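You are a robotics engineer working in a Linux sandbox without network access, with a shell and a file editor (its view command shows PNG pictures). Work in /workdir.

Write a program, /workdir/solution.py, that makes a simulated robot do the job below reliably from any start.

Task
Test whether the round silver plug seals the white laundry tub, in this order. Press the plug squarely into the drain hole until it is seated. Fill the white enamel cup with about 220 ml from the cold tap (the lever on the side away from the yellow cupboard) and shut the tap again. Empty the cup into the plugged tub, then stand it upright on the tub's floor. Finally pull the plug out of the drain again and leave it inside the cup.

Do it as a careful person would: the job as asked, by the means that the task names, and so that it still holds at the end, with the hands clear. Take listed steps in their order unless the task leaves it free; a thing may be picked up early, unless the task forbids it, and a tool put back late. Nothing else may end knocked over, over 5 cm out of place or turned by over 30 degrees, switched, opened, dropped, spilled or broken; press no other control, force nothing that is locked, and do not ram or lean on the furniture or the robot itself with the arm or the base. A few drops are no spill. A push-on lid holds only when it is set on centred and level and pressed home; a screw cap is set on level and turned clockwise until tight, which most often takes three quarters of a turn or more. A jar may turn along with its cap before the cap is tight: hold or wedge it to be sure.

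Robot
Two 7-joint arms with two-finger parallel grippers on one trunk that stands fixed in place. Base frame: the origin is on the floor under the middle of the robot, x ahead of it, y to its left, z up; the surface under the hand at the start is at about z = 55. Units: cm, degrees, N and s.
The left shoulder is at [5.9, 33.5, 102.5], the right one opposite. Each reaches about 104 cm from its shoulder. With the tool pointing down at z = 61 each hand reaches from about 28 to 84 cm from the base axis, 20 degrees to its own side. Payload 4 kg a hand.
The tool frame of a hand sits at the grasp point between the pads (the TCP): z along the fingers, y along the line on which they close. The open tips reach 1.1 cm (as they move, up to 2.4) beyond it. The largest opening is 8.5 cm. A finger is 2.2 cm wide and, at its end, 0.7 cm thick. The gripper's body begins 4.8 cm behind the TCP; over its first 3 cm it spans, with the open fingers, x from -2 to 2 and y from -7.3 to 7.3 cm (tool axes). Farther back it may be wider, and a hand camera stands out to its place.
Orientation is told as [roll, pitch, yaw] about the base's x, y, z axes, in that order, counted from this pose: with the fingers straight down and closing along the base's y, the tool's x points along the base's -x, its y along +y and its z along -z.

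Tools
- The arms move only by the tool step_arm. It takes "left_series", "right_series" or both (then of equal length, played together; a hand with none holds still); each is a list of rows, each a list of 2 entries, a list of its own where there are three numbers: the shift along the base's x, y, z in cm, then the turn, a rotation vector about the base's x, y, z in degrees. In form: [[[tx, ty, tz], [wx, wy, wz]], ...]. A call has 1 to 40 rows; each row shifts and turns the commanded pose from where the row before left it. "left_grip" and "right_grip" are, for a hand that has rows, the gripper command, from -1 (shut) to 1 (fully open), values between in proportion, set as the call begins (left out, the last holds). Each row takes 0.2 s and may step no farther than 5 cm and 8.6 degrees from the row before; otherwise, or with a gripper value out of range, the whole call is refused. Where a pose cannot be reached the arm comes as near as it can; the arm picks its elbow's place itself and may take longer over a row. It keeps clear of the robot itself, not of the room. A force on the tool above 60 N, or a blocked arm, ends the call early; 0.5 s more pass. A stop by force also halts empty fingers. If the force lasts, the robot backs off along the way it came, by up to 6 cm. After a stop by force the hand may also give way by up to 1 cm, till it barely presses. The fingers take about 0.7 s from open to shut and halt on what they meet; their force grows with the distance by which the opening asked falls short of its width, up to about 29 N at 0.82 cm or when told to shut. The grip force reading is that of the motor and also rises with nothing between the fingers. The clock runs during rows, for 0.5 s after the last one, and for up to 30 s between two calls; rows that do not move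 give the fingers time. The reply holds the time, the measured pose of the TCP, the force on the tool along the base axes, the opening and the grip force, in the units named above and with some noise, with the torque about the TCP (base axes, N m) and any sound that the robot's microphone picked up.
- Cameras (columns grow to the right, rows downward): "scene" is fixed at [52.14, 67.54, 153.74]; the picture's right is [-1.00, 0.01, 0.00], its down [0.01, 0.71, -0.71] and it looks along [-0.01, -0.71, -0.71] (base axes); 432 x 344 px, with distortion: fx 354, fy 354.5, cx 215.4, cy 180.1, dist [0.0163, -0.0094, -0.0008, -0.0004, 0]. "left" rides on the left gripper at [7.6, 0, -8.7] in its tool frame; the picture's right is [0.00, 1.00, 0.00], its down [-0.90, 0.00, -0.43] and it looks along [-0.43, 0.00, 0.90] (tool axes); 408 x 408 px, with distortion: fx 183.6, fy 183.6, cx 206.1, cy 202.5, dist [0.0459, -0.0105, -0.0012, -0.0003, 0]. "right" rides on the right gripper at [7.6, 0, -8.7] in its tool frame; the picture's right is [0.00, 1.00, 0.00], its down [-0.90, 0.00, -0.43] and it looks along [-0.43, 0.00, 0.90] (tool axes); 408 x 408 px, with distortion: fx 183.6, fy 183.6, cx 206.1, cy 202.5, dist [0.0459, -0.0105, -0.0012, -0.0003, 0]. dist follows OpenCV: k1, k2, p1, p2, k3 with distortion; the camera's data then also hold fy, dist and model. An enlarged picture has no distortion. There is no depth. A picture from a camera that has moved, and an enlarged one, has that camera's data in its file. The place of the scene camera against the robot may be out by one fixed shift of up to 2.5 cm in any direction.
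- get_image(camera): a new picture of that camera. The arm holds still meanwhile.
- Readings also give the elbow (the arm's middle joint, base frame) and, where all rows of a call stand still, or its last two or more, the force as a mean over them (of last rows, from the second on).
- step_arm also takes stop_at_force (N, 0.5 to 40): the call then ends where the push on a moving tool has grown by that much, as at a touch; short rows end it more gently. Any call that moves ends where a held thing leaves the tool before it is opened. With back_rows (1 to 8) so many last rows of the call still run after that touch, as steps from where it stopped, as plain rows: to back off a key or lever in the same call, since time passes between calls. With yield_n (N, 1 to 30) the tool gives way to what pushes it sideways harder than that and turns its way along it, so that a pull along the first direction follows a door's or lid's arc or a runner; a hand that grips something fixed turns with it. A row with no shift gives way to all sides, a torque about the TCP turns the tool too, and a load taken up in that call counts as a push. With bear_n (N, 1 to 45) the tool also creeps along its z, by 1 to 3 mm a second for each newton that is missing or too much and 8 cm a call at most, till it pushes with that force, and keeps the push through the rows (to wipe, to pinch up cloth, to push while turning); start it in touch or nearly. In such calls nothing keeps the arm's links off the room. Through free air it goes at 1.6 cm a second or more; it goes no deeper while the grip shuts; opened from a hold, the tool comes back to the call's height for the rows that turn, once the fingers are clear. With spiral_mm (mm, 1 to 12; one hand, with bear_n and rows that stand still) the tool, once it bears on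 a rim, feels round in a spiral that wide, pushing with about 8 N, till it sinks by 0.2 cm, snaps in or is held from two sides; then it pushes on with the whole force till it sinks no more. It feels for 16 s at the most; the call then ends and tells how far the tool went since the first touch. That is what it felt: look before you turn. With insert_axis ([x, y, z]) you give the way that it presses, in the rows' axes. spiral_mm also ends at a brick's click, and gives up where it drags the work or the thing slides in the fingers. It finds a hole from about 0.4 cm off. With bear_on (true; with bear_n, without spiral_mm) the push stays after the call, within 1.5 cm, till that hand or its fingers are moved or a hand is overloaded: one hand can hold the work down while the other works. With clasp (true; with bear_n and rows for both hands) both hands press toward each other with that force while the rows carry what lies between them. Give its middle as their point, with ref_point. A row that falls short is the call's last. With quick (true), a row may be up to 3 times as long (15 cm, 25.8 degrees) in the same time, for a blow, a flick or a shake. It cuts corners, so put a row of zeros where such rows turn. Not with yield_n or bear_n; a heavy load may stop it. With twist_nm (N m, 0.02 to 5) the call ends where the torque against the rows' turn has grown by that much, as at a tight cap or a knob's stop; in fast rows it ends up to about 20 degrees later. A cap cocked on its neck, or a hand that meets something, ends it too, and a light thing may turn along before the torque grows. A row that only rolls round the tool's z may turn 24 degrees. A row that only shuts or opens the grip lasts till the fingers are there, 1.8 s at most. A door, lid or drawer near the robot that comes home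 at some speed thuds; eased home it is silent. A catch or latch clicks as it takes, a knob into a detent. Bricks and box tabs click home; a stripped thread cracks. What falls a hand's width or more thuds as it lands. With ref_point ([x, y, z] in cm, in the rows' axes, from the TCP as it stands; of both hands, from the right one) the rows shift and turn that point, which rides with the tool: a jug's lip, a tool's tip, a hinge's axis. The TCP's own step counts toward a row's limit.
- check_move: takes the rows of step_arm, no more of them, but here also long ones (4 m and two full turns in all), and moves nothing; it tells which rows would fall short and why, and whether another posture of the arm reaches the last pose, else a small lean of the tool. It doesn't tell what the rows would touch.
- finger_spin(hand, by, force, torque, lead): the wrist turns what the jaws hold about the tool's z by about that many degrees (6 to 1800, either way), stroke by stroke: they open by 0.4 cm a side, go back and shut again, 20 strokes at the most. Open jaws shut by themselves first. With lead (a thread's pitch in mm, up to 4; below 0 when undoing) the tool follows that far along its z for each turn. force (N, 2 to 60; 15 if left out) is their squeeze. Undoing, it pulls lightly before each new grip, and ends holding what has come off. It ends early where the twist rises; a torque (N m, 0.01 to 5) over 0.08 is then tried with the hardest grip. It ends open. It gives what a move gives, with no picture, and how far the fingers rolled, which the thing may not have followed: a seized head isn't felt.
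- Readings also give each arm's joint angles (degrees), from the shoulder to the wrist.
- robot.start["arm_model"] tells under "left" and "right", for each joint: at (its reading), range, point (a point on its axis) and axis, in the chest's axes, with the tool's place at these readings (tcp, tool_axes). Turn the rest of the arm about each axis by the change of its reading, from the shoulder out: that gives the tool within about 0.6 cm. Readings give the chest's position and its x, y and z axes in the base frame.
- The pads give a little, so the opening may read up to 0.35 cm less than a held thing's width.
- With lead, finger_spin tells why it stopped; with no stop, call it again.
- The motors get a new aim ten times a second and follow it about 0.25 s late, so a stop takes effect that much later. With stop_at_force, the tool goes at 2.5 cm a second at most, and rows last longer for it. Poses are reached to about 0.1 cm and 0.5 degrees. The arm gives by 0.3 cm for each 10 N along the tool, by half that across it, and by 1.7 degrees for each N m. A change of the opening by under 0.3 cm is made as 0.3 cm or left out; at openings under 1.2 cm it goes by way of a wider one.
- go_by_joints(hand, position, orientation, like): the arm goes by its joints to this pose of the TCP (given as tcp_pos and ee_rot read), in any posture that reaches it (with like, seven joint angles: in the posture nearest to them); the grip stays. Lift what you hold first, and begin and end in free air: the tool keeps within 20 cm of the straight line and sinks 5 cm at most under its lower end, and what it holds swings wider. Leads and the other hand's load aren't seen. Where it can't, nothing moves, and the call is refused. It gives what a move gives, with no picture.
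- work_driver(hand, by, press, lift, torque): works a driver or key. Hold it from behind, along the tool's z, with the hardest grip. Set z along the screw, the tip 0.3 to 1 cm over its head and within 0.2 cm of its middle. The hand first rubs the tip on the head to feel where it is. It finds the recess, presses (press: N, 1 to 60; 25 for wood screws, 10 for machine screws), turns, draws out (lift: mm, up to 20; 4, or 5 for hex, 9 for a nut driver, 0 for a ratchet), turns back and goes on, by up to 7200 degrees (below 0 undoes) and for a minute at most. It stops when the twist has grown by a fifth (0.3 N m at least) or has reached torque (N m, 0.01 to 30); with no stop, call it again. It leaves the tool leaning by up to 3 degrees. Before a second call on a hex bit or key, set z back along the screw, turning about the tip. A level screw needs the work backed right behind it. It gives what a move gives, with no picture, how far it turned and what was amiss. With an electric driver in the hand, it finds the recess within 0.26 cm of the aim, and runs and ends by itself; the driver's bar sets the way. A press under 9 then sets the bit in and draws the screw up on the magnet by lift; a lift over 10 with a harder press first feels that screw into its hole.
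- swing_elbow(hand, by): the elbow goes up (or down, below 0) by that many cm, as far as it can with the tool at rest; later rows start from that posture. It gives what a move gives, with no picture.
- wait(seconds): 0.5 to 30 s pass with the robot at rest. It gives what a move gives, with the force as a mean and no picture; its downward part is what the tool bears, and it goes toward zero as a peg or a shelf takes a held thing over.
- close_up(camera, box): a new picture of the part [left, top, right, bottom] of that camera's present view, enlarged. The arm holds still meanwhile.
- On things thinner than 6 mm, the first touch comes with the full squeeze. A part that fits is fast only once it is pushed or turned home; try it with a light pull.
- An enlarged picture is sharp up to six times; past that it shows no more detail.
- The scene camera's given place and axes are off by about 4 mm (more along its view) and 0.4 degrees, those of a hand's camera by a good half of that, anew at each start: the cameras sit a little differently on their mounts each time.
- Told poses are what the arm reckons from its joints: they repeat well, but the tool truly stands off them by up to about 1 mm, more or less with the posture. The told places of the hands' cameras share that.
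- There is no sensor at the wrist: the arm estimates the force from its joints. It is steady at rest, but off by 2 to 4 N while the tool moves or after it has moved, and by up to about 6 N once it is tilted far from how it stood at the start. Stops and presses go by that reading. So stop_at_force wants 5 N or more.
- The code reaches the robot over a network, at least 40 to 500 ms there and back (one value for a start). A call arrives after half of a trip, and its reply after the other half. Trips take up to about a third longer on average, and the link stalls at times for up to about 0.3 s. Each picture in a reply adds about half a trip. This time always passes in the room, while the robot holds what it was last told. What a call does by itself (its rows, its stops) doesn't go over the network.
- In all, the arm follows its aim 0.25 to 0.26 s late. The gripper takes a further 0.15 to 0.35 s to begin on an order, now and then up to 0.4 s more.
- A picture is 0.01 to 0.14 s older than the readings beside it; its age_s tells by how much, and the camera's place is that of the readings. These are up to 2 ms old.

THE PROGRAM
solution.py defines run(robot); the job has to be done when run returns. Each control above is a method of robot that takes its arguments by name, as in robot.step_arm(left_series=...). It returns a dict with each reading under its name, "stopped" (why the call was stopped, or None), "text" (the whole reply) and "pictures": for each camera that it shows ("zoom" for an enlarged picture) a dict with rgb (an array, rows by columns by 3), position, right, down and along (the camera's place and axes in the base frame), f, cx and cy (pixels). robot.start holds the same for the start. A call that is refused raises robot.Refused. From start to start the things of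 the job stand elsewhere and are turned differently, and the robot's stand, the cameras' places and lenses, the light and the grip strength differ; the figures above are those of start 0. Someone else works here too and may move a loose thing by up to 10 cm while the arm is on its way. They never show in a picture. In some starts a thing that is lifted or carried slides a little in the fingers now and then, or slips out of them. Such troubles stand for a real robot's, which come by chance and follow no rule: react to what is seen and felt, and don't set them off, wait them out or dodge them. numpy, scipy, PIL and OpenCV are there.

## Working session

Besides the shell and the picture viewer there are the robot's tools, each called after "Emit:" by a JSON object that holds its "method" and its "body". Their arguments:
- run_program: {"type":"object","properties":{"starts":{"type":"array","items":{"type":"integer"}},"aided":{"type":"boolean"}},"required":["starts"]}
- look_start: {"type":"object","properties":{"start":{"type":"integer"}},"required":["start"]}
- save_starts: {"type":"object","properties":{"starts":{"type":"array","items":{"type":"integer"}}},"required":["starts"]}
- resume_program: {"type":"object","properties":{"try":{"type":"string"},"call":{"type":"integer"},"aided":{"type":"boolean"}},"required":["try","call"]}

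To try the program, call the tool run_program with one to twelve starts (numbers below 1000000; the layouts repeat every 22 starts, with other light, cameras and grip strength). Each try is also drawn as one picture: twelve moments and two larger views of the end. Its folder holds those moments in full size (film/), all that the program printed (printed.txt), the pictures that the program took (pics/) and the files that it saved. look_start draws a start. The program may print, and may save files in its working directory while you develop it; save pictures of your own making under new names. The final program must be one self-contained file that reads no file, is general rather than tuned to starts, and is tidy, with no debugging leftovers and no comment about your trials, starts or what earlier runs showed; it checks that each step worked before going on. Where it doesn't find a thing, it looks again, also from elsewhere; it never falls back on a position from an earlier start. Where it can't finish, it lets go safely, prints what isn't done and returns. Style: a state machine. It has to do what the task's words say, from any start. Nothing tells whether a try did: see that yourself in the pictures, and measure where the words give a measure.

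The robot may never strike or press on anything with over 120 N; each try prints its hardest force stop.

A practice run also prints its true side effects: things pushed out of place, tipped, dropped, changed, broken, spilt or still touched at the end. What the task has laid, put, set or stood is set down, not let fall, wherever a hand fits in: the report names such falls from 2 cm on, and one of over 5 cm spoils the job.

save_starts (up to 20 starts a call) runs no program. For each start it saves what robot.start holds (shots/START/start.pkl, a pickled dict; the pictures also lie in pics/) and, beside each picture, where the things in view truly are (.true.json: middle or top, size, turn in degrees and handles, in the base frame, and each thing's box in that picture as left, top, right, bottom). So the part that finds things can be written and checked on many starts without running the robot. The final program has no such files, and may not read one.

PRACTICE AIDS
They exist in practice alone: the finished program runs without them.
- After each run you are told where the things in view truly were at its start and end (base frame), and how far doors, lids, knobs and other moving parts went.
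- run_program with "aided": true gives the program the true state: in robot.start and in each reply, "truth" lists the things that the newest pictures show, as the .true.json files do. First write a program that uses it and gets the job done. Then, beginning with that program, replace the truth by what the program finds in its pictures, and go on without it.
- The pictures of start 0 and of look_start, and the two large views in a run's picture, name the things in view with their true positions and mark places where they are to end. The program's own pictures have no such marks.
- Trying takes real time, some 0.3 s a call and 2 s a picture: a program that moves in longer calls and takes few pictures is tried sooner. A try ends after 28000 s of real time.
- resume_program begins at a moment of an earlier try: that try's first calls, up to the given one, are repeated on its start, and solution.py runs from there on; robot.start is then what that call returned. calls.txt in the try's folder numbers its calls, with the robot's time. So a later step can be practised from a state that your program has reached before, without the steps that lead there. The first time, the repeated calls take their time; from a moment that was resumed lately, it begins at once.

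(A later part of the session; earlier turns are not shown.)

```bash
cd /workdir && cat src/e_job.py
```

```text
# ---------------------------------------------------------------- the job

GUARD = 10              # N at which a hand stops on its way in to a thing
ATTEMPTS = 7            # setbacks that one state may have
# Views: the ranges of the distance and of the slant from straight down, and the spread that has to show.
LEVEL_VIEW, DRAIN_VIEW = ((26, 60), (30, 46), 4.5), ((28, 50), (0, 25), 4.5)
# Where things may stand: the middle, the reach in x and y, and the view.
FLOOR_AREA = np.array([-3.0, 0.0, FLOOR]), (19, 22), ((48, 60), (0, 14), 12)
DECK_AREAS = [(np.array([26.0, y, DECK]), (6, 14), ((28, 42), (10, 35), 10)) for y in (14, -14)]
AFTER_SETBACK = {"empty_cup": "check_plug"}
STEPS = [("plug the drain", ("find_tub", "survey", "place_plug", "press_plug")),
         ("fill the cup", ("place_cup", "fill_cup")),
         ("empty the cup into the plugged tub and stand it up", ("check_plug", "empty_cup", "check_cup")),
         ("leave the plug in the cup", ("stow_plug",)),
         ("draw the hands back", ("clear_hands",))]


def around(foot, radius, height):
    return foot + np.vstack([ring(radius, 12), ring(radius, 12) + height * UP])


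class Hold:
    """A thing in a hand, and the key poses that the hand has gone through since the grasp."""

    def __init__(self, body, hand, thing, opening, grasp):
        self.body, self.hand, self.thing, self.opening, self.trail = body, hand, thing, opening, [grasp]
        self.offset = np.zeros(3)

    @property
    def foot(self):
        return self.body.tcp(self.hand) + self.body.axes(self.hand) @ self.offset

    @foot.setter
    def foot(self, foot):
        self.offset = (foot - self.body.tcp(self.hand)) @ self.body.axes(self.hand)


class Job:
    """The state machine: each state is a method that does one step, checks it and names the next."""

    def __init__(self, robot):
        self.body = Body(robot)
        self.rng = self.body.rng
        self.overview = robot.start["pictures"]
        self.plug = self.cup = None         # where their feet stand, while that is known
        self.handle = 0.0                   # which way the cup's handle points
        self.plug_hint = DECK_AREAS[0][0]   # where the search for the plug begins
        self.viewpoints = deque(maxlen=2)
        self.pours = 0                      # how often the cup has been tipped since it was filled
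        self.hold = None
        self.reaching = None                # a hand whose fingers are among the things

    # ---- looking

    def plug_balls(self):
        return [] if self.plug is None else [plug_shape(self.plug), balls(self.plug + np.outer([1.7, 3], UP), 1.2)]

    def cup_balls(self):
        return [] if self.cup is None else [cup_shape(self.cup, self.handle)]

    def things(self):
        return self.plug_balls() + self.cup_balls()

    def room(self, things=()):
        return Room(self.body.frame, things)

    def take_view(self, target, view, hiding=()):
        """Takes a hand's camera to a new place from which it sees the target; gives that hand."""
        body = self.body
        hand = body.engage(view_options(self.rng, self.room(hiding), target, *view, self.viewpoints), self.things())[0]
        self.viewpoints.append(body.tcp(hand) + body.axes(hand) @ CAMERA)
        return hand

    def close_look(self, hand, thing, guess):
        return self.body.picture(hand, around(guess, thing.radius + 3.5, thing.height))

    def see(self, hand, thing, guess):
        return spot(self.close_look(hand, thing, guess), thing, guess)

    def seek(self, thing, area):
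        """Looks over an area from a new place, then closely at what is most like the thing."""
        middle, reach, view = area
        hand = self.take_view(middle, view)
        wide, long = np.add(reach, 5)
        corners = middle + [(x, y, z) for x in (-wide, wide) for y in (-long, long) for z in (0, thing.height)]
        guesses = []
        for guess, _ in standing(self.body.picture(hand, corners), thing, middle, reach):
            if len(guesses) < 3 and all(apart(guess, earlier) > 2.5 for earlier in guesses):
                guesses.append(guess)
                picture = self.close_look(hand, thing, guess)
                foot = spot(picture, thing, guess)
                if foot is not None:
                    return foot, picture
        return None, None

    def find_cup(self):
        best = 0.0
        for _ in range(4):
            foot, picture = self.seek(CUP, FLOOR_AREA)
            if foot is not None:
                self.cup, (handle, margin) = foot, handle_in(picture, foot)
                if margin > best:
                    self.handle, best = handle, margin
                if best > 0.25:
                    return
        if self.cup is None:
            raise Setback("no upright cup is to be seen")

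    def find_plug(self):
        decks = sorted(DECK_AREAS, key=lambda area: apart(area[0], self.plug_hint))
        areas = [FLOOR_AREA, *decks] if self.plug_hint[0] < BASIN[1] else [*decks, FLOOR_AREA]
        for area in areas[:1] + areas:
            self.plug = self.seek(PLUG, area)[0]
            if self.plug is not None:
                return
        raise Setback("no upright plug is to be seen")

    def locate(self):
        if self.cup is None:
            self.find_cup()
        if self.plug is None:
            self.find_plug()
        self.plug_hint = self.plug

    def plug_aim(self, picture):
        """Finds the plug on the way in; gives the shift from where it was believed to be."""
        believed, self.plug = self.plug, spot(picture, PLUG, self.plug)
        if self.plug is None or apart(self.plug, believed) > 1.3:
            raise Setback("the plug is not where it was")
        return self.plug - believed

    def cup_aim(self, hand):
        believed, self.cup = self.cup, self.see(hand, CUP, self.cup)
        if self.cup is None or apart(self.cup, believed) > 1.3:
            self.cup = None
            raise Setback("the cup is not where it was")
        return self.cup - believed

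    def plug_offset(self, hand):
        """How far the plug lies off the middle of the drain, both seen in one picture."""
        picture = self.close_look(hand, FLANGE, DRAIN)
        self.plug = spot(picture, PLUG, DRAIN)
        return np.inf if self.plug is None else apart(self.plug, self.drain_in(picture))

    @staticmethod
    def drain_in(picture):
        drain = spot(picture, FLANGE, DRAIN, 1.0)
        return DRAIN if drain is None else drain

    def gauge(self, hand):
        """The ml in the cup, seen from this hand."""
        picture = self.body.picture(hand, around(self.cup, 6.0, CUP_HEIGHT))
        self.cup = spot(picture, CUP, self.cup, 1.5)
        if self.cup is None:
            raise Setback("the cup is not where it was")
        return water_volume(picture, self.cup)

    def see_held_plug(self):
        """Finds how the plug sits in the fingers now; gives the picture."""
        hold = self.hold
        picture = self.body.picture(hold.hand, around(hold.foot - 2 * UP, PLUG_R + 2.5, PLUG_HEIGHT + 2))
        hold.foot = held_plug_in(picture, hold.foot)
        return picture

    # ---- handling

    def take(self, hand, keys, thing, foot, widths):
        """Goes in through these keys, the last being the grasp, and shuts the fingers on the thing."""
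        body = self.body
        self.reaching, opening = hand, body.width(hand)
        body.follow(hand, keys, cm=0.5, stop_at_force=GUARD)
        body.grip(hand, 0)
        if not widths[0] < body.width(hand) < widths[1]:
            body.grip(hand, opening)
            raise Setback(f"the fingers missed the {thing.name}")
        self.hold = Hold(body, hand, thing, opening, keys[-1])
        self.hold.foot = foot

    def take_plug(self, hand, grasp):
        foot, self.plug = self.plug, None
        self.take(hand, [backed(grasp, 5), grasp], PLUG, foot, (1.6, 2.4))

    def take_cup(self, hand, keys):
        foot, self.cup = self.cup, None
        self.take(hand, keys, CUP, foot, (0.45, 1.5))

    def carry(self, keys, **pace):
        hold = self.hold
        for key in np.atleast_2d(keys):
            self.body.follow(hold.hand, [hold.trail[-1], key], **pace)
            hold.trail.append(key)

    def lower(self, depth):
        """Lowers the held thing by `depth` at most; gives how far it went till it touched, or infinity."""
        body, hand = self.body, self.hold.hand
        top = body.tcp(hand)[2]
        return top - body.tcp(hand)[2] if body.nudge(hand, -depth * UP, cm=0.3, stop_at_force=6) else np.inf

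    def land(self, goal, early):
        """Takes the held thing over the goal and lowers it till it touches, `early` cm too soon at most."""
        hold = self.hold
        self.carry(shifted(hold.trail[-1], level(goal - hold.foot)), cm=1.0)
        gap = hold.foot[2] - goal[2]
        if not gap - early < self.lower(gap + 2.0) < np.inf:
            raise Setback(f"the {hold.thing.name} did not touch down where it should")

    def let_go(self, opening=None):
        hold, self.hold = self.hold, None
        if hold.thing is PLUG:
            self.plug_hint = hold.foot
        self.body.grip(hold.hand, opening or hold.opening)

    def leave(self, goal, keys):
        """Lets go and leaves through these keys, the first being where the hand was expected to be.
        Gives where the thing is seen then, or None."""
        body, hand, thing = self.body, self.hold.hand, self.hold.thing
        self.let_go()
        body.nudge(hand, 0.4 * UP)
        body.follow(hand, shifted(keys, body.tcp(hand) - keys[0, :3]), cm=1.2)
        self.reaching = None
        return self.see(hand, thing, goal)

    def move_plug(self, goals, leans, clearance=CLEARANCE):
        body = self.body
        options = plug_options(self.rng, self.room(self.cup_balls()), self.plug, goals, leans, clearance)
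        hand, keys = body.engage(options, self.cup_balls(), self.plug_balls())
        goal = landing(self.plug, keys[1], keys[7])
        plugging = apart(goal, DRAIN) < 0.1
        picture = self.close_look(hand, PLUG, self.plug)
        keys[1:4, :3] += self.plug_aim(picture)
        if plugging and apart(self.plug, DRAIN) < 1.5:
            goal = self.drain_in(picture)
        self.take_plug(hand, keys[1])
        self.carry(keys[2:4], cm=0.7)
        self.carry(keys[4:7])
        self.see_held_plug()
        self.land(goal, 1.8)
        if plugging:
            body.press(hand, 15)
        self.plug = self.leave(goal, keys[7:])

    def free_plug(self):
        """Draws the plug out from beside the tap, with as much room for the fingers as can be had."""
        goals = scatter(self.rng, [25, 14, DECK], [27, 20, DECK]) * [1, np.sign(self.plug[1]), 1]
        for clearance in np.arange(CLEARANCE, -0.3, -0.15):
            with suppress(NoWay):
                return self.move_plug(goals, (30, 85), clearance)
        raise NoWay("there is no room for the fingers at the plug")

    def move_cup(self, goals, dislike=0):
        options = carry_options(self.rng, self.cup, self.handle, goals, dislike)
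        hand, keys = self.body.engage(options, self.plug_balls(), self.cup_balls())
        goal = landing(self.cup, keys[2], keys[6])
        keys[1:4, :3] += self.cup_aim(hand)
        self.take_cup(hand, keys[1:3])
        self.carry(keys[3:6], cm=1.2)
        self.land(goal, 3.5)
        self.handle += keys[6, 3] - keys[2, 3]
        self.cup = self.leave(goal, keys[6:])

    def cup_places(self):
        shoulders = [arm.points[1] for arm in self.body.arms.values()]
        return standing_room(self.rng, min(shoulders, key=lambda shoulder: apart(shoulder, DRAIN)))

    # ---- the tap

    def swing_lever(self, hand, angle):
        """Turns the gripped lever about its pivot, toward the front where the angle is positive."""
        count = int(abs(angle) / 2.5) + 1
        rotvec = np.array([0, -angle / count, 0])
        path = [turn(rotvec * k) @ (self.body.tcp(hand) - LEVER_PIVOT) for k in range(count + 1)]
        self.body.step(hand, np.diff(path, axis=0), np.tile(rotvec, (count, 1)))

    def grip_lever(self, hand):
        """Shuts the fingers on the lever and moves over till it lies midway between them."""
        body = self.body
        body.grip(hand, 0)
        for _ in range(3):
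            push = body.force(hand) @ body.axes(hand)[:, 1]
            if abs(push) < 8:
                break
            play = max(body.width(hand) - 1.5, 0)
            body.nudge(hand, body.axes(hand)[:, 1] * (0.015 * push + np.sign(push) * play / 2))
        if not 1.0 < body.width(hand) < 2.0:
            raise Setback("the fingers missed the cold lever")

    def draw_water(self, hand, watcher, volume):
        """Runs a thin stream till the cup is nearly full enough, and shuts the tap."""
        body = self.body
        opened, since, pause, rate = LEVER_ANGLE, body.clock(), 7.0 if volume < 100 else 2.0, 3.0
        try:
            self.swing_lever(hand, opened)
            while volume + 2.2 * rate < WANTED_ML:
                body.wait(pause)
                before, volume = volume, self.gauge(watcher)
                span, since = body.clock() - since, body.clock()
                rate += ((volume - before) / span - rate) * min(span / 6, 1)
                change = 0.7 if rate < 1.5 else -0.7 if rate > 5.5 else 0
                if opened + change > 13:
                    raise Setback("no water arrives in the cup")
                if change:
                    opened += change
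                    self.swing_lever(hand, change)
                pause = np.clip((WANTED_ML - volume) / max(rate, 3) * 0.6 - 1.5, 0.5, 8)
        finally:
            self.swing_lever(hand, -opened)
            body.bear(hand, [1, 0, 0], 20)

    def settled_volume(self, hand, watcher):
        """The ml in the cup once its level stands still."""
        for _ in range(3):
            volume = self.gauge(watcher)
            self.body.wait(4)
            if self.gauge(watcher) < volume + 4:
                return volume
            self.body.bear(hand, [1, 0, 0], 25)
        raise Setback("the tap keeps running")

    # ---- the states

    def find_tub(self):
        body = self.body
        pictures = [Picture(data, Frame()) for data in self.overview.values()]
        place, quality = tub_in(pictures, np.array([58.0, 0.0, 0.0]), (33, 60, 120), 3)
        if quality > 0.4:
            body.set_frame(Frame(*place))
            return "survey"
        body.set_frame(Frame())
        for hand, side in zip(HANDS, (1, -1)):
            shifts, turns = np.tile([-0.2, -0.1 * side, 0.2], (10, 1)), np.tile([0, 0, -3 * side], (10, 1))
            body.step(hand, shifts, turns, stop_at_force=GUARD)
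        self.overview = {name: body.call("get_image", camera=name)["pictures"][name] for name in ("scene", *HANDS)}
        raise Setback("the tub is not to be seen")

    def survey(self):
        """Fixes the tub's frame by a look from above."""
        body = self.body
        hand = self.take_view(FLOOR_AREA[0], FLOOR_AREA[2])
        pictures = [body.picture(hand, points) for points in (TUB_OUTLINE[:, 0], around(FLOOR_AREA[0], 32, 0))]
        pictures += [Picture(self.overview[camera], body.frame) for camera in HANDS]
        place, quality = tub_in(pictures, np.zeros(3), (2.5, 2.5, 5), 0.5)
        drain = self.see(hand, FLANGE, level(place) + FLOOR * UP)
        if quality < 0.5:
            raise Setback("the tub does not look as expected")
        origin = body.frame.to_base(place if drain is None else drain)
        body.set_frame(Frame(origin[0], origin[1], body.frame.angle + place[2]))
        return "place_plug"

    def place_plug(self):
        self.locate()
        if apart(self.plug, DRAIN) < 0.8:
            return "press_plug"
        if apart(self.cup, DRAIN) < 8.9 or apart(self.cup + 6 * bearing(self.handle), DRAIN) < 6.2:
            self.move_cup(*self.cup_places())
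            return "place_plug"
        try:
            self.move_plug(DRAIN, (0, 52))
        except NoWay:
            if self.plug[2] > RIM:
                self.free_plug()
            else:
                self.move_cup(*self.cup_places())
        return "place_plug"

    def press_plug(self):
        body = self.body
        self.locate()
        hand, keys = body.engage(press_options(self.rng, self.plug), self.cup_balls(), self.plug_balls())
        believed = self.plug
        if self.plug_offset(hand) > 0.5:
            if self.plug is not None and apart(self.plug, DRAIN) < 0.8:
                self.move_plug(DRAIN, (0, 30))
            return "place_plug"
        keys[1, :3] += self.plug - believed
        self.reaching, self.plug = hand, None
        body.follow(hand, shifted(keys[1], 1.2 * UP), cm=0.5, stop_at_force=GUARD)
        touched = body.nudge(hand, -2.2 * UP, cm=0.3, stop_at_force=6)
        if not touched or abs(body.tcp(hand)[2] - keys[1, 2]) > 0.6:
            raise Setback("the knob of the plug was not felt at its height", "place_plug")
        pressed = body.press(hand, 33)
        body.nudge(hand, 2 * UP)
        body.follow(hand, keys[0])
        self.reaching = None
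        if self.plug_offset(hand) > 0.6 or not pressed:
            raise Setback("the plug is not seated", "place_plug")
        return "place_cup"

    def place_cup(self):
        self.locate()
        if apart(self.cup, FILL_SPOT) < 1.0:
            return "fill_cup"
        self.move_cup(FILL_SPOT)
        return "place_cup"

    def fill_cup(self):
        body = self.body
        self.locate()
        if apart(self.cup, FILL_SPOT) > 1.7:
            return "place_cup"
        hand, keys = body.engage(lever_options(self.rng), self.things(), water=True)
        arm = body.arms[hand]
        gripping = arm.reach(body.posture(hand)[None], keys[1, :3], attitude(keys[1]), 10)[0]
        needed = np.vstack([arm.body(posture, LEVER_OPENING) for posture in (body.posture(hand), gripping)])
        options = view_options(self.rng, self.room([needed]), self.cup + CUP_HEIGHT * UP, *LEVEL_VIEW)
        watcher = body.engage(options, self.things(), busy=(hand, needed), water=True)[0]
        try:
            body.follow(hand, keys[1], cm=0.5, stop_at_force=GUARD)
            self.grip_lever(hand)
            while (volume := self.settled_volume(hand, watcher)) < WANTED_ML - 15:
                self.draw_water(hand, watcher, volume)
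        finally:
            body.grip(hand, LEVER_OPENING)
            body.follow(hand, keys[0], cm=1.0)
        print(f"The cup holds about {volume:.0f} ml.")
        self.pours = 0
        return "check_plug"

    def check_plug(self):
        """The plug has to sit in the drain both before and after the pouring."""
        self.locate()
        if not any(self.plug_offset(self.take_view(DRAIN, DRAIN_VIEW, self.cup_balls())) < 0.8 for _ in range(2)):
            raise Setback("the plug has not stayed in the drain", "place_plug")
        return "check_cup" if self.pours else "empty_cup"

    def empty_cup(self):
        body = self.body
        self.locate()
        options = pour_options(self.rng, self.cup, self.handle, *self.cup_places())
        hand, keys = body.engage(options, self.plug_balls(), self.cup_balls())
        goal = landing(self.cup, keys[2], keys[8])
        keys[1:4, :3] += self.cup_aim(hand)
        self.take_cup(hand, keys[1:3])
        self.carry(keys[3:5], cm=1.0, degrees=4.0)
        self.carry(keys[5], degrees=3.0)
        body.wait(2)
        self.pours += 1
        self.carry(keys[6:8])
        self.land(goal, 4.0)
        self.handle += keys[8, 3] - keys[2, 3]
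        self.cup = self.leave(goal, keys[8:])
        return "check_plug"

    def check_cup(self):
        self.locate()
        left = self.gauge(self.take_view(self.cup + CUP_HEIGHT * UP, LEVEL_VIEW))
        if left > 20 and self.pours < 3:
            return "empty_cup"
        if left > 20:
            print(f"Not done: about {left:.0f} ml seem to stay in the cup.")
        return "stow_plug"

    def stow_plug(self):
        body = self.body
        self.locate()
        if apart(self.plug, self.cup) < 1.2:
            return "clear_hands"
        try:
            options = stow_options(self.rng, self.room(self.cup_balls()), self.plug, self.cup)
            hand, keys = body.engage(options, self.cup_balls(), self.plug_balls())
        except NoWay:
            self.move_cup(*self.cup_places())
            return "stow_plug"
        keys[1:3, :3] += self.plug_aim(self.close_look(hand, PLUG, self.plug))
        self.take_plug(hand, keys[1])
        self.carry(keys[2:4], cm=1.2)
        self.cup = spot(self.see_held_plug(), CUP, self.cup)
        if self.cup is None:
            raise Setback("the cup is not where it was")
        self.land(self.cup + CUP_BOTTOM * UP, 3.5)
        self.let_go(3.0)
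        body.nudge(hand, 12 * UP)
        self.reaching = None
        picture = self.close_look(hand, CUP, self.cup)
        self.cup = spot(picture, CUP, self.cup)
        self.plug = None if self.cup is None else spot(picture, PLUG, self.cup + CUP_BOTTOM * UP, 0.8)
        return "stow_plug"

    def clear_hands(self):
        for hand in HANDS:
            self.body.park(hand, self.things())
        return "done"

    def recover(self, setback):
        """Puts back what a hand still holds, and takes that hand out from among the things."""
        body, hold = self.body, self.hold
        if isinstance(setback, NoWay):
            self.plug = None
        try:
            if hold and body.width(hold.hand) > 0.4 and len(hold.trail) > 1:
                body.follow(hold.hand, hold.trail[:0:-1], cm=1.2)
                self.lower(hold.trail[1][2] - hold.trail[0][2] + 1)
        finally:
            if hold:
                self.let_go()
            hand, self.reaching = self.reaching, None
            if hand:
                body.withdraw(hand)


def run(robot):
    job, state, visits, setbacks = Job(robot), "find_tub", Counter(), Counter()
    while state != "done" and setbacks[state] < ATTEMPTS and visits[state] < 3 * ATTEMPTS:
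        visits[state] += 1
        try:
            state = getattr(job, state)()
        except Setback as setback:
            print(f"Setback in {state}: {setback}.")
            setbacks[state] += 1
            state = setback.state or AFTER_SETBACK.get(state, state)
            with suppress(Setback):
                job.recover(setback)
    if state == "done":
        print("Done: the plug lies in the cup, which stands upright in the tub.")
        return
    if state != "find_tub":
        with suppress(Setback):
            job.clear_hands()
    first = next(number for number, (_, states) in enumerate(STEPS) if state in states)
    print("Not done: " + "; ".join(step for step, _ in STEPS[first:]) + ".")
```

```bash
cd /workdir && cat dev.py drop.py dry.py rep.py last.py f2.py aided.py; ls runs | tail -40
```

```text
import sys,pickle,time; sys.path.insert(0,'/workdir')
import numpy as np, re
import sol
from sol import *
np.set_printoptions(precision=2,suppress=True,linewidth=200)
N=[0]; TRUTH={}; BODY=[None]; LOG=open('log.txt','w')
def log(*a): print(*a,file=LOG,flush=True)
def note(reply):
    for t in reply.get('truth',[]): TRUTH[t['name']]=dict(t,n=N[0])
_call=Body.call
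def call(self,control,**a):
    BODY[0]=self
    if not N[0]: note(self.robot.start)
    r=_call(self,control,**a); N[0]+=1; note(r)
    if control not in('close_up','get_image'):
        e=[l for l in r['text'].split('\n') if not re.match(r'(left|right)_[a-z_ ]+: |chest|clock|(left|right) joints allow|.* times; it has',l)]
        h=a.get('hand') or ('left' if 'left_series' in a else 'right' if 'right_series' in a else None)
        if h and control=='step_arm': log('   #%d t%.0f %s'%(N[0],r['clock'],h[0]),self.tcp(h),'F',self.force(h).round(1),'w',self.width(h),{k:v for k,v in a.items() if 'series' not in k and 'grip' not in k and 'axis' not in k} or '',(r['stopped'] or '')[:90],[x[:150] for x in e if x!=r['stopped']] or '')
        elif e or r['stopped']: log('   #%d'%N[0],control,r['stopped'],e)
    return r
Body.call=call
_engage=Body.engage
def engage(self,options,*a,**k):
    t=time.process_time()
    try: hand,keys=_engage(self,options,*a,**k)
    except NoWay: log('  NOWAY',sys._getframe(1).f_code.co_name); raise
    log('  engage',sys._getframe(1).f_code.co_name,hand,'#%d cpu %.1f'%(N[0],time.process_time()-t),'key',keys[min(1,len(keys)-1)],'q',self.posture(hand).round()); return hand,keys
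Body.engage=engage
def true(name):
    fr=BODY[0].frame; key={'plug':'plug','cup':'mixing cup','drain':'laundry tub plug hole'}[name]; t=TRUTH.get(key)
    if not t: return None
    if name=='drain': return fr.from_base(np.array(t['top'])),0,0,t['n']
    p=fr.from_base(np.array(t['centre'])); hd=t['yaw']-fr.angle
    if t['tilt']<8:
        if name=='cup': p=p-1.6*bearing(hd)
        p[2]=t['foot_top_z'][0]
    return p,hd,t['tilt'],t['n']
def keep(kind,pic,**k):
    b=BODY[0]
    pickle.dump(dict(kind=kind,data=pic.data,frame=(b.frame.origin[0],b.frame.origin[1],b.frame.angle),truth=dict(TRUTH),n=N[0],**k),open('%03d_%s.pkl'%(N[0],kind),'wb'))
_standing=sol.standing
def standing(picture,thing,guess,reach):
    r=_standing(picture,thing,guess,reach); t=true(thing.name); wide=max(reach)>4
    nm='open' if thing is OPEN_DRAIN else thing.name
    keep(('seek' if wide else 'spot')+nm,picture,guess=guess,reach=reach)
    log('  %s %s #%d'%('SEEK' if wide else 'spot',nm,N[0]),r[0][0],'q %.2f'%r[0][1],'OK' if r[0][1]>thing.least else 'no',*(('err',r[0][0]-t[0],'tilt',t[2],'' if t[3]==N[0] else 'old') if t else ()))
    return r
sol.standing=standing
_held=sol.held_plug_in
def held_plug_in(picture,foot):
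    f=_held(picture,foot); t=true('plug')
    keep('heldplug',picture,foot=foot)
    log('  held plug #%d'%N[0],f,'slid',f-foot,*(('err',f-t[0],'true tilt',t[2]) if t else ()))
    return f
sol.held_plug_in=held_plug_in
_handle=sol.handle_in
def handle_in(picture,foot):
    h,m=_handle(picture,foot); t=true('cup'); keep('handle',picture,foot=foot)
    log('  handle %.0f margin %.2f'%(h,m),'err %.0f'%wrapped(h-t[1]) if t else ''); return h,m
sol.handle_in=handle_in
_water=sol.water_volume
def water_volume(picture,foot):
    v=_water(picture,foot); log('  water %.0f t %.1f'%(v,BODY[0].clock()),'taps',[TRUTH[k]['now'] for k in('cold tap','hot tap','tap spout') if k in TRUTH]); return v
sol.water_volume=water_volume
_tub=sol.tub_in
def tub_in(pictures,*a):
    r=_tub(pictures,*a); log('  tub',r[0],'%.2f'%r[1]); return r
sol.tub_in=tub_in
_set=Body.set_frame
def set_frame(self,frame):
    _set(self,frame); BODY[0]=self
    if not N[0]: note(self.robot.start)
    h=TRUTH.get('laundry tub plug hole')
    if h and frame.origin.any(): log('  frame err',frame.from_base(np.array(h['top']))[:2],'%.2f'%wrapped(frame.angle-h['yaw']-90))
Body.set_frame=set_frame
def wrap(name):
    f=getattr(Job,name)
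    def g(self,*a):
        log('STATE',name,'t%.0f #%d'%(self.body.clock(),N[0]),*((k,true(k)[0],true(k)[2]) for k in('plug','cup') if true(k)))
        try: return f(self,*a)
        except Setback as e: log('SETBACK',name,e,'#%d'%N[0]); raise
    setattr(Job,name,g)
for _,states in STEPS:
    for n in states: wrap(n)
wrap('recover')
import sys; sys.path.insert(0,'/workdir')
import dev, sol, numpy as np
from dev import log,true,TRUTH
from sol import *
S=dict(job=None,done=set(),hold=None)
_init=Job.__init__
def init(self,robot):
    _init(self,robot); S['job']=self; S['rng']=np.random.default_rng(int(abs(robot.start['left_tcp_pos'][0])*100+robot.start['left_tcp_pos'][2]*1000))
Job.__init__=init
_step=Body.step
def step(self,hand,shifts,turns,**o):
    job=S['job']; h=job.hold
    if not h or o: return _step(self,hand,shifts,turns,**o)
    f=sys._getframe(); names=[]
    while f: names.append(f.f_code.co_name); f=f.f_back
    kind=next((n for n in names if n in('move_plug','move_cup','empty_cup','stow_plug')),None)
    if 'carry' not in names or kind is None or kind in S['done']: return _step(self,hand,shifts,turns,**o)
    if S['hold'] is not h: S.update(hold=h,left=S['rng'].uniform(4,20))
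    d=np.cumsum(np.linalg.norm(shifts,axis=1))
    if d[-1]<S['left']: S['left']-=d[-1]; return _step(self,hand,shifts,turns,**o)
    k=int(np.searchsorted(d,S['left']))+1; S['done'].add(kind)
    k=max(k-2,1)
    _step(self,hand,shifts[:k],turns[:k]); z=h.foot.copy()
    rest=np.vstack([shifts[k:k+3],np.zeros((2,3))]); rt=np.vstack([turns[k:k+3],np.zeros((2,3))])
    _step(self,hand,rest,rt,**{hand+'_grip':(self.width(hand)+0.9)/4.25-1})
    self.wait(2); self.grip(hand,0)
    for c in('scene',hand): self.call('get_image',camera=c)
    log('DROP',kind,'from',z,'now',true(h.thing.name),'n',dev.N[0],'w',self.width(hand))
    return 'the held thing left the tool' if self.width(hand)<0.3 else _step(self,hand,shifts[k+3:],turns[k+3:]) if len(shifts)>k+3 else None
Body.step=step
"""Dry run: kinematic fake robot + perfect perception.  usage: dry.py seed mover starts..."""
import sys,time,io,contextlib,os
os.environ['OMP_NUM_THREADS']='1'; os.environ['OPENBLAS_NUM_THREADS']='1'
import numpy as np, sol
from sol import *
from tr import start
np.set_printoptions(precision=1,suppress=True,linewidth=200)
class World: pass
W=World()
class Fake:
    class Refused(Exception): pass
    def __init__(s,n,seed,mover):
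        d,T=start(n); s.start=d; s.rng=np.random.default_rng(1000*seed+n)
        h=T['laundry tub plug hole']; s.frame=Frame(h['top'][0]+s.rng.normal(0,.2),h['top'][1]+s.rng.normal(0,.2),h['yaw']+90+s.rng.normal(0,.3))
        fr=s.frame; s.pos={}
        s.pos['plug']=fr.from_base(np.array(T['plug']['centre'])); s.pos['plug'][2]=DECK
        c=T['mixing cup']; s.hd=c['yaw']-fr.angle; s.pos['cup']=fr.from_base(np.array(c['centre']))-1.6*bearing(s.hd); s.pos['cup'][2]=FLOOR
        s.arms={h:Arm(d['arm_model'][h],d['chest position'],d['chest axes'],fr) for h in HANDS}
        s.q={h:np.array(d[h+'_joint angles'],float) for h in HANDS}; s.w={h:8.5 for h in HANDS}; s.pen={h:0 for h in HANDS}
        s.held=None; s.t=0; s.ml=0; s.lever=0; s.moves=mover; s.log=[]
    def pose(s,h): t,a=s.arms[h].forward(s.q[h])[:2]; return t[0],a[0]
    def reply(s,stopped=None,dt=1):
        s.t+=dt; r={'clock':s.t,'stopped':stopped}
        for h in HANDS:
            t,a=s.pose(h); r[h+'_tcp_pos']=s.frame.to_base(t); r[h+'_joint angles']=s.q[h]; r[h+'_width']=s.w[h]
            r[h+'_ee_rot']=Rotation.from_matrix(s.frame.axes@a@np.diag([-1.,1,-1])).as_euler('xyz',degrees=True); r[h+'_wrist_force']=np.array([0,0,16*s.pen[h]])
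        return r
    def wait(s,seconds):
        if s.held and s.held[1]=='lever' and s.lever>5: s.ml+=3.3*seconds
        if s.held and s.held[1]=='cup' and (s.pose(s.held[0])[1]@s.held[3])[2,2]<-0.2: s.ml=0
        return s.reply(dt=seconds)
    def go_by_joints(s,hand,position,orientation,like): s.q[hand]=np.array(like); return s.reply(dt=2.5)
    def shove(s,name):
        room=Room(s.frame); p=s.pos[name]; o=s.pos['cup' if name=='plug' else 'plug']
        for _ in range(200):
            n=p+s.rng.uniform(4,10)*bearing(s.rng.uniform(0,360))
            shape=plug_shape(n) if name=='plug' else cup_shape(n,s.hd)
            if n[2]>RIM and not(23.6<n[0]<28.8 and abs(n[1])<24.5): continue
            cupat,plugat=(n,o) if name=='cup' else (o,n)
            if plugat[2]<RIM and (apart(cupat,plugat)<8.3 or apart(cupat+6*bearing(s.hd),plugat)<5): continue
            if n[2]<RIM and not(BASIN[0]<n[0]<BASIN[1] and abs(n[1])<BASIN[2]): continue
            if room.gap(shape,headroom=4).min()>0.5: s.pos[name]=n; s.log.append('MOVE %s %s'%(name,n)); return
    def step_arm(s,stop_at_force=None,bear_n=None,insert_axis=None,**a):
        h='left' if 'left_series' in a else 'right'; rows=np.array(a[h+'_series'],float)@s.frame.axes; t,ax=s.pose(h)
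        if h+'_grip' in a:
            w=(a[h+'_grip']+1)*4.25; s.w[h]=w
            if w>0.1:
                if s.held and s.held[0]==h and s.held[1]!='lever':
                    n=s.held[1]; s.pos[n][2]=DECK if s.pos[n][2]>80 else FLOOR
                    if n=='cup': v=ax@s.held[4]; s.hd=np.degrees(np.arctan2(v[1],v[0]))
                if s.held and s.held[0]==h: s.held=None
            else:
                near=[n for n,z,r in(('plug',KNOB_Z,1.2),('cup',7,5.5)) if np.linalg.norm(t+1.7*ax[:,2]-s.pos[n]-z*UP)<r]
                if near and s.moves and s.rng.random()<0.35: s.moves-=1; s.shove(near[0])
                elif near: n=near[0]; s.held=(h,n,(s.pos[n]-t)@ax,ax.T,bearing(s.hd)@ax); s.w[h]=2.05 if n=='plug' else 0.85
                elif np.linalg.norm(t-COLD_LEVER)<2: s.held=(h,'lever'); s.w[h]=1.5
            return s.reply()
        t=t-s.pen[h]*UP
        for sh,rv in rows:
            t=t+sh; ax=turn(rv)@ax; pen=0
            if s.held and s.held[0]==h:
                if s.held[1]=='lever': s.lever-=rv[1]
                else:
                    f=t+ax@s.held[2]; base=DECK if f[0]>20 else FLOOR
                    if s.held[1]=='plug' and apart(f,s.pos['cup'])<2: base+=2.0
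                    if np.abs(sh[:2]).max()<0.05 and not rv.any(): pen=max(base-f[2],0)
                    s.pos[s.held[1]]=f+pen*UP
            elif s.w[h]<0.1 and apart(t+2.4*ax[:,2],s.pos['plug'])<1.2: pen=max(s.pos['plug'][2]+PLUG_HEIGHT-(t+pad_reach(0)*ax[:,2])[2],0)
            q,miss=s.arms[h].reach(s.q[h][None],t+pen*UP,ax,4); s.q[h]=q[0]; s.pen[h]=pen
            if pen>0.05 and stop_at_force: s.pen[h]=0; return s.reply('touch')
        return s.reply(dt=0.5+0.2*len(rows))
def install(r,seed):
    def tub_in(pictures,middle,reach,step):
        return (np.array([*r.frame.origin[:2],r.frame.angle]) if step>1 else np.zeros(3)),1.0
    def where(thing): return DRAIN if thing is FLANGE else r.pos[thing.name]+level(r.rng.normal(0,0.12,3))
    def spot(p,thing,guess,reach=2.5):
        f=where(thing); return np.append(f[:2],guess[2]) if np.abs(f-guess)[:2].max()<reach+0.3 and abs(f[2]-guess[2])<3 else None
    def standing(p,thing,guess,reach):
        f=where(thing); return [(f,1.0)] if (np.abs(f-guess)[:2]<np.add(reach,1)).all() and abs(f[2]-guess[2])<3 else []
    sol.tub_in,sol.spot,sol.standing=tub_in,spot,standing
    sol.handle_in=lambda p,f:(r.hd,1.0); sol.water_volume=lambda p,f:r.ml; sol.held_plug_in=lambda p,f:f
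    sol.Picture=lambda *a:None; Body.picture=lambda *a:None
    def init(self,robot): _init(self,robot); self.rng=np.random.default_rng(seed)
    Body.__init__=init
_init=Body.__init__; _engage=Body.engage; _travel=Body.travel
def engage(self,*a,**k):
    name=sys._getframe(1).f_code.co_name
    try: return _engage(self,*a,**k)
    except NoWay: self.robot.log.append('noway:'+name); raise
def travel(self,*a):
    ok=_travel(self,*a)
    if not ok: self.robot.log.append('noroute:'+sys._getframe(2).f_code.co_name)
    return ok
Body.engage=engage; Body.travel=travel
if __name__=='__main__':
    seed,mover=int(sys.argv[1]),int(sys.argv[2])
    for n in map(int,sys.argv[3:]):
        r=Fake(n,seed,mover); install(r,seed); t=time.process_time(); out=io.StringIO()
        with contextlib.redirect_stdout(out): sol.run(r)
        lines=[l for l in out.getvalue().splitlines() if 'holds about' not in l and 'missed the' not in l]
        print(n,'cpu %.0f t %.0f'%(time.process_time()-t,r.t),dict(Counter(r.log)),dict(Counter(l[:70] for l in lines[:-1])),lines[-1][:40],flush=True)
import sys,re,glob,numpy as np
def vec(s): return np.array([float(x) for x in re.findall(r'-?\d+\.?\d*(?:e-?\d+)?',s)])
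for f in sorted(glob.glob('runs/%s_start*/log.txt'%sys.argv[1])):
    L=open(f).read().split('\n'); drain=np.zeros(2); out=[]; st=None; peak=[]; cupw=[]; q={}
    for i,l in enumerate(L):
        if 'frame err' in l: drain=vec(l[l.index('['):l.index(']')])
        m=re.match(r'STATE (\w+)',l)
        if m:
            if st=='press_plug' and "'plug'" in l:
                p=vec(re.search(r"'plug', array\((\[.*?\])",l).group(1)); out.append('%.2f'%np.linalg.norm(p[:2]-drain))
            st=m.group(1)
        m=re.match(r'   #\d+ t\d+ [lr] \[(.*?)\] F \[(.*?)\] w ([\d.]+)',l)
        if m:
            F=vec(m.group(2))
            if st=='press_plug' and F[2]>30: peak.append('%.0f/%.0f'%(F[2],np.hypot(*F[:2])))
            if st in('place_cup','empty_cup') and 0.1<float(m.group(3))<1.3: cupw.append((st[0],float(m.group(3))))
        m=re.match(r'  spot (\w+) #\d+ \[.*?\] q ([\d.]+) (OK|no)',l)
        if m: q.setdefault((m.group(1),m.group(3)),[]).append(float(m.group(2)))
    print(f.split('/')[1],'off',out,'press',peak,'cupw',[(k,min(w for a,w in cupw if a==k),max(w for a,w in cupw if a==k)) for k in 'pe' if any(a==k for a,_ in cupw)],
      'moves',sum('engage move_plug' in l for l in L),sum('engage move_cup' in l for l in L),'q',{k[0]+k[1]:(min(v) if k[1]=='OK' else max(v)) for k,v in q.items()})
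import sys,glob,cv2,numpy as np
run,a,b=sys.argv[1],int(sys.argv[2]),int(sys.argv[3]) if len(sys.argv)>3 else None
ims=[]
for f in sorted(glob.glob('runs/%s/pics/*_zoom.png'%run))[a:b]:
    im=cv2.resize(cv2.imread(f),(300,300),interpolation=cv2.INTER_AREA); cv2.putText(im,f[-12:-9],(5,20),0,.7,(0,255,0),2); ims.append(im)
while len(ims)%5: ims.append(ims[0]*0)
cv2.imwrite('v/a.png',np.vstack([np.hstack(ims[i:i+5]) for i in range(0,len(ims),5)]))
from f1 import *
name=sys.argv[1]; P=FALLEN_PLUG if name=='plug' else FALLEN_CUP
res={}
for f,d,fr,t,c,hd in samples(name):
    if t['tilt']<60: continue
    p=Picture(d['data'],fr); t0=time.process_time(); l,q=lying(p,P,np.array([-3.,0,0]),(19,22,180))
    if name=='plug': h=np.degrees(np.arctan2(hd[1],hd[0])); g=c-0.75*bearing(h)
    else: h=102 if '128' in f else -168; g=c+3.9*bearing(h)-level(hd)*0.3
    ok=apart(l,g)<1.8 and abs(wrapped(l[2]-h))<25
    res.setdefault(f[:12],[]).append('%.2f%s'%(q,'' if ok else 'X' if t['n']==d['n'] else 'x'))
for k,v in res.items(): print(k,*v)
print('cpu',time.process_time()-t0)
neg=[]
for f,d,fr,t,c,hd in list(samples('cup','029'))+list(samples('plug','029'))+list(samples('plug','022')):
    p=Picture(d['data'],fr); neg.append(lying(p,P,np.array([-3.,0,0]),(19,22,180))[1])
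print('neg',np.sort(neg))
import sys; sys.path.insert(0,'/workdir')
from dev import run
024_start26
025_start100
025_start101
025_start102
025_start103
025_start104
025_start105
025_start106
025_start107
025_start108
025_start109
025_start110
025_start111
026_start26
027_start20
028_start32
029_start112
029_start113
029_start114
029_start115
029_start116
029_start117
029_start118
029_start119
029_start120
029_start121
029_start122
029_start123
030_start124
030_start125
030_start126
030_start127
030_start128
030_start129
030_start130
030_start131
030_start132
030_start133
030_start134
030_start135
```

```bash
cd /workdir && cat src_v3/a_head.py src_v3/b_plan.py src_v3/c_moves.py src_v3/d_see.py src_v3/e_job.py > solution.py && cp solution.py solution_v3.py && python3 -c "import solution" && wc -l solution.py && cat f1.py
```

```text
1509 solution.py
import glob,pickle,sys,time
from sol import *
np.set_printoptions(precision=2,suppress=True)
def samples(name,pat='030',kinds=('seek',)):
    for f in sorted(sum([glob.glob('runs/%s_start*/*_%s%s.pkl'%(pat,k,name)) for k in kinds],[])):
        d=pickle.load(open(f,'rb')); t=d['truth'].get('plug' if name=='plug' else 'mixing cup')
        if d['guess'][2]>60 or not t: continue
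        fr=Frame(*d['frame']); c=fr.from_base(np.array(t['centre'])); hd=fr.from_base(np.array(t['handles'][0]))-c
        yield f[5:],d,fr,t,c,hd
if __name__=='__main__':
    P=Fallen('plug',[(3.4,0.2)],0.3,139)
    R=np.arange(0.2,3.8,0.025);Z=np.arange(-0.6,1.2,0.05); M=[]
    for f,d,fr,t,c,hd in samples('plug',kinds=('seek','spot')):
        if t['tilt']<100 or t['n']!=d['n']: continue
        p=Picture(d['data'],fr); h=np.degrees(np.arctan2(hd[1],hd[0])); g=np.r_[(c-0.75*bearing(h))[:2],h]
        u=p.pixels(around(c,4,0))
        if u.min()<0 or u.max()>408: continue
        l,q=lying(p,P,g,(0.9,0.9,20))
        if q<0.5: continue
        ft,ax=P.frames(l,139); M.append(p.match(np.array([[hoop(r,z,60) for r in R] for z in Z])@ax.T+ft,0.03,c).mean(-1))
    S=np.mean(M,0); print(len(M)); Pk=(S>=ndimage.maximum_filter(S,7))&(S>0.1)
    for i,j in zip(*np.nonzero(Pk)): print('r %.2f z %.2f s %.2f'%(R[j],Z[i],S[i,j]))
    P=Fallen('cup',[(4.33,7.9)],0.3,88,True)
    R=np.arange(3.2,4.8,0.025);Z=np.arange(-0.6,1.2,0.05); M=[]
    for f,d,fr,t,c,hd in samples('cup',kinds=('seek',)):
        if t['tilt']<60 or t['n']!=d['n']: continue
        p=Picture(d['data'],fr); l,q=lying(p,P,np.r_[c[:2],0],(7,7,180)); print(f,c,hd,l,round(q,2))
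```

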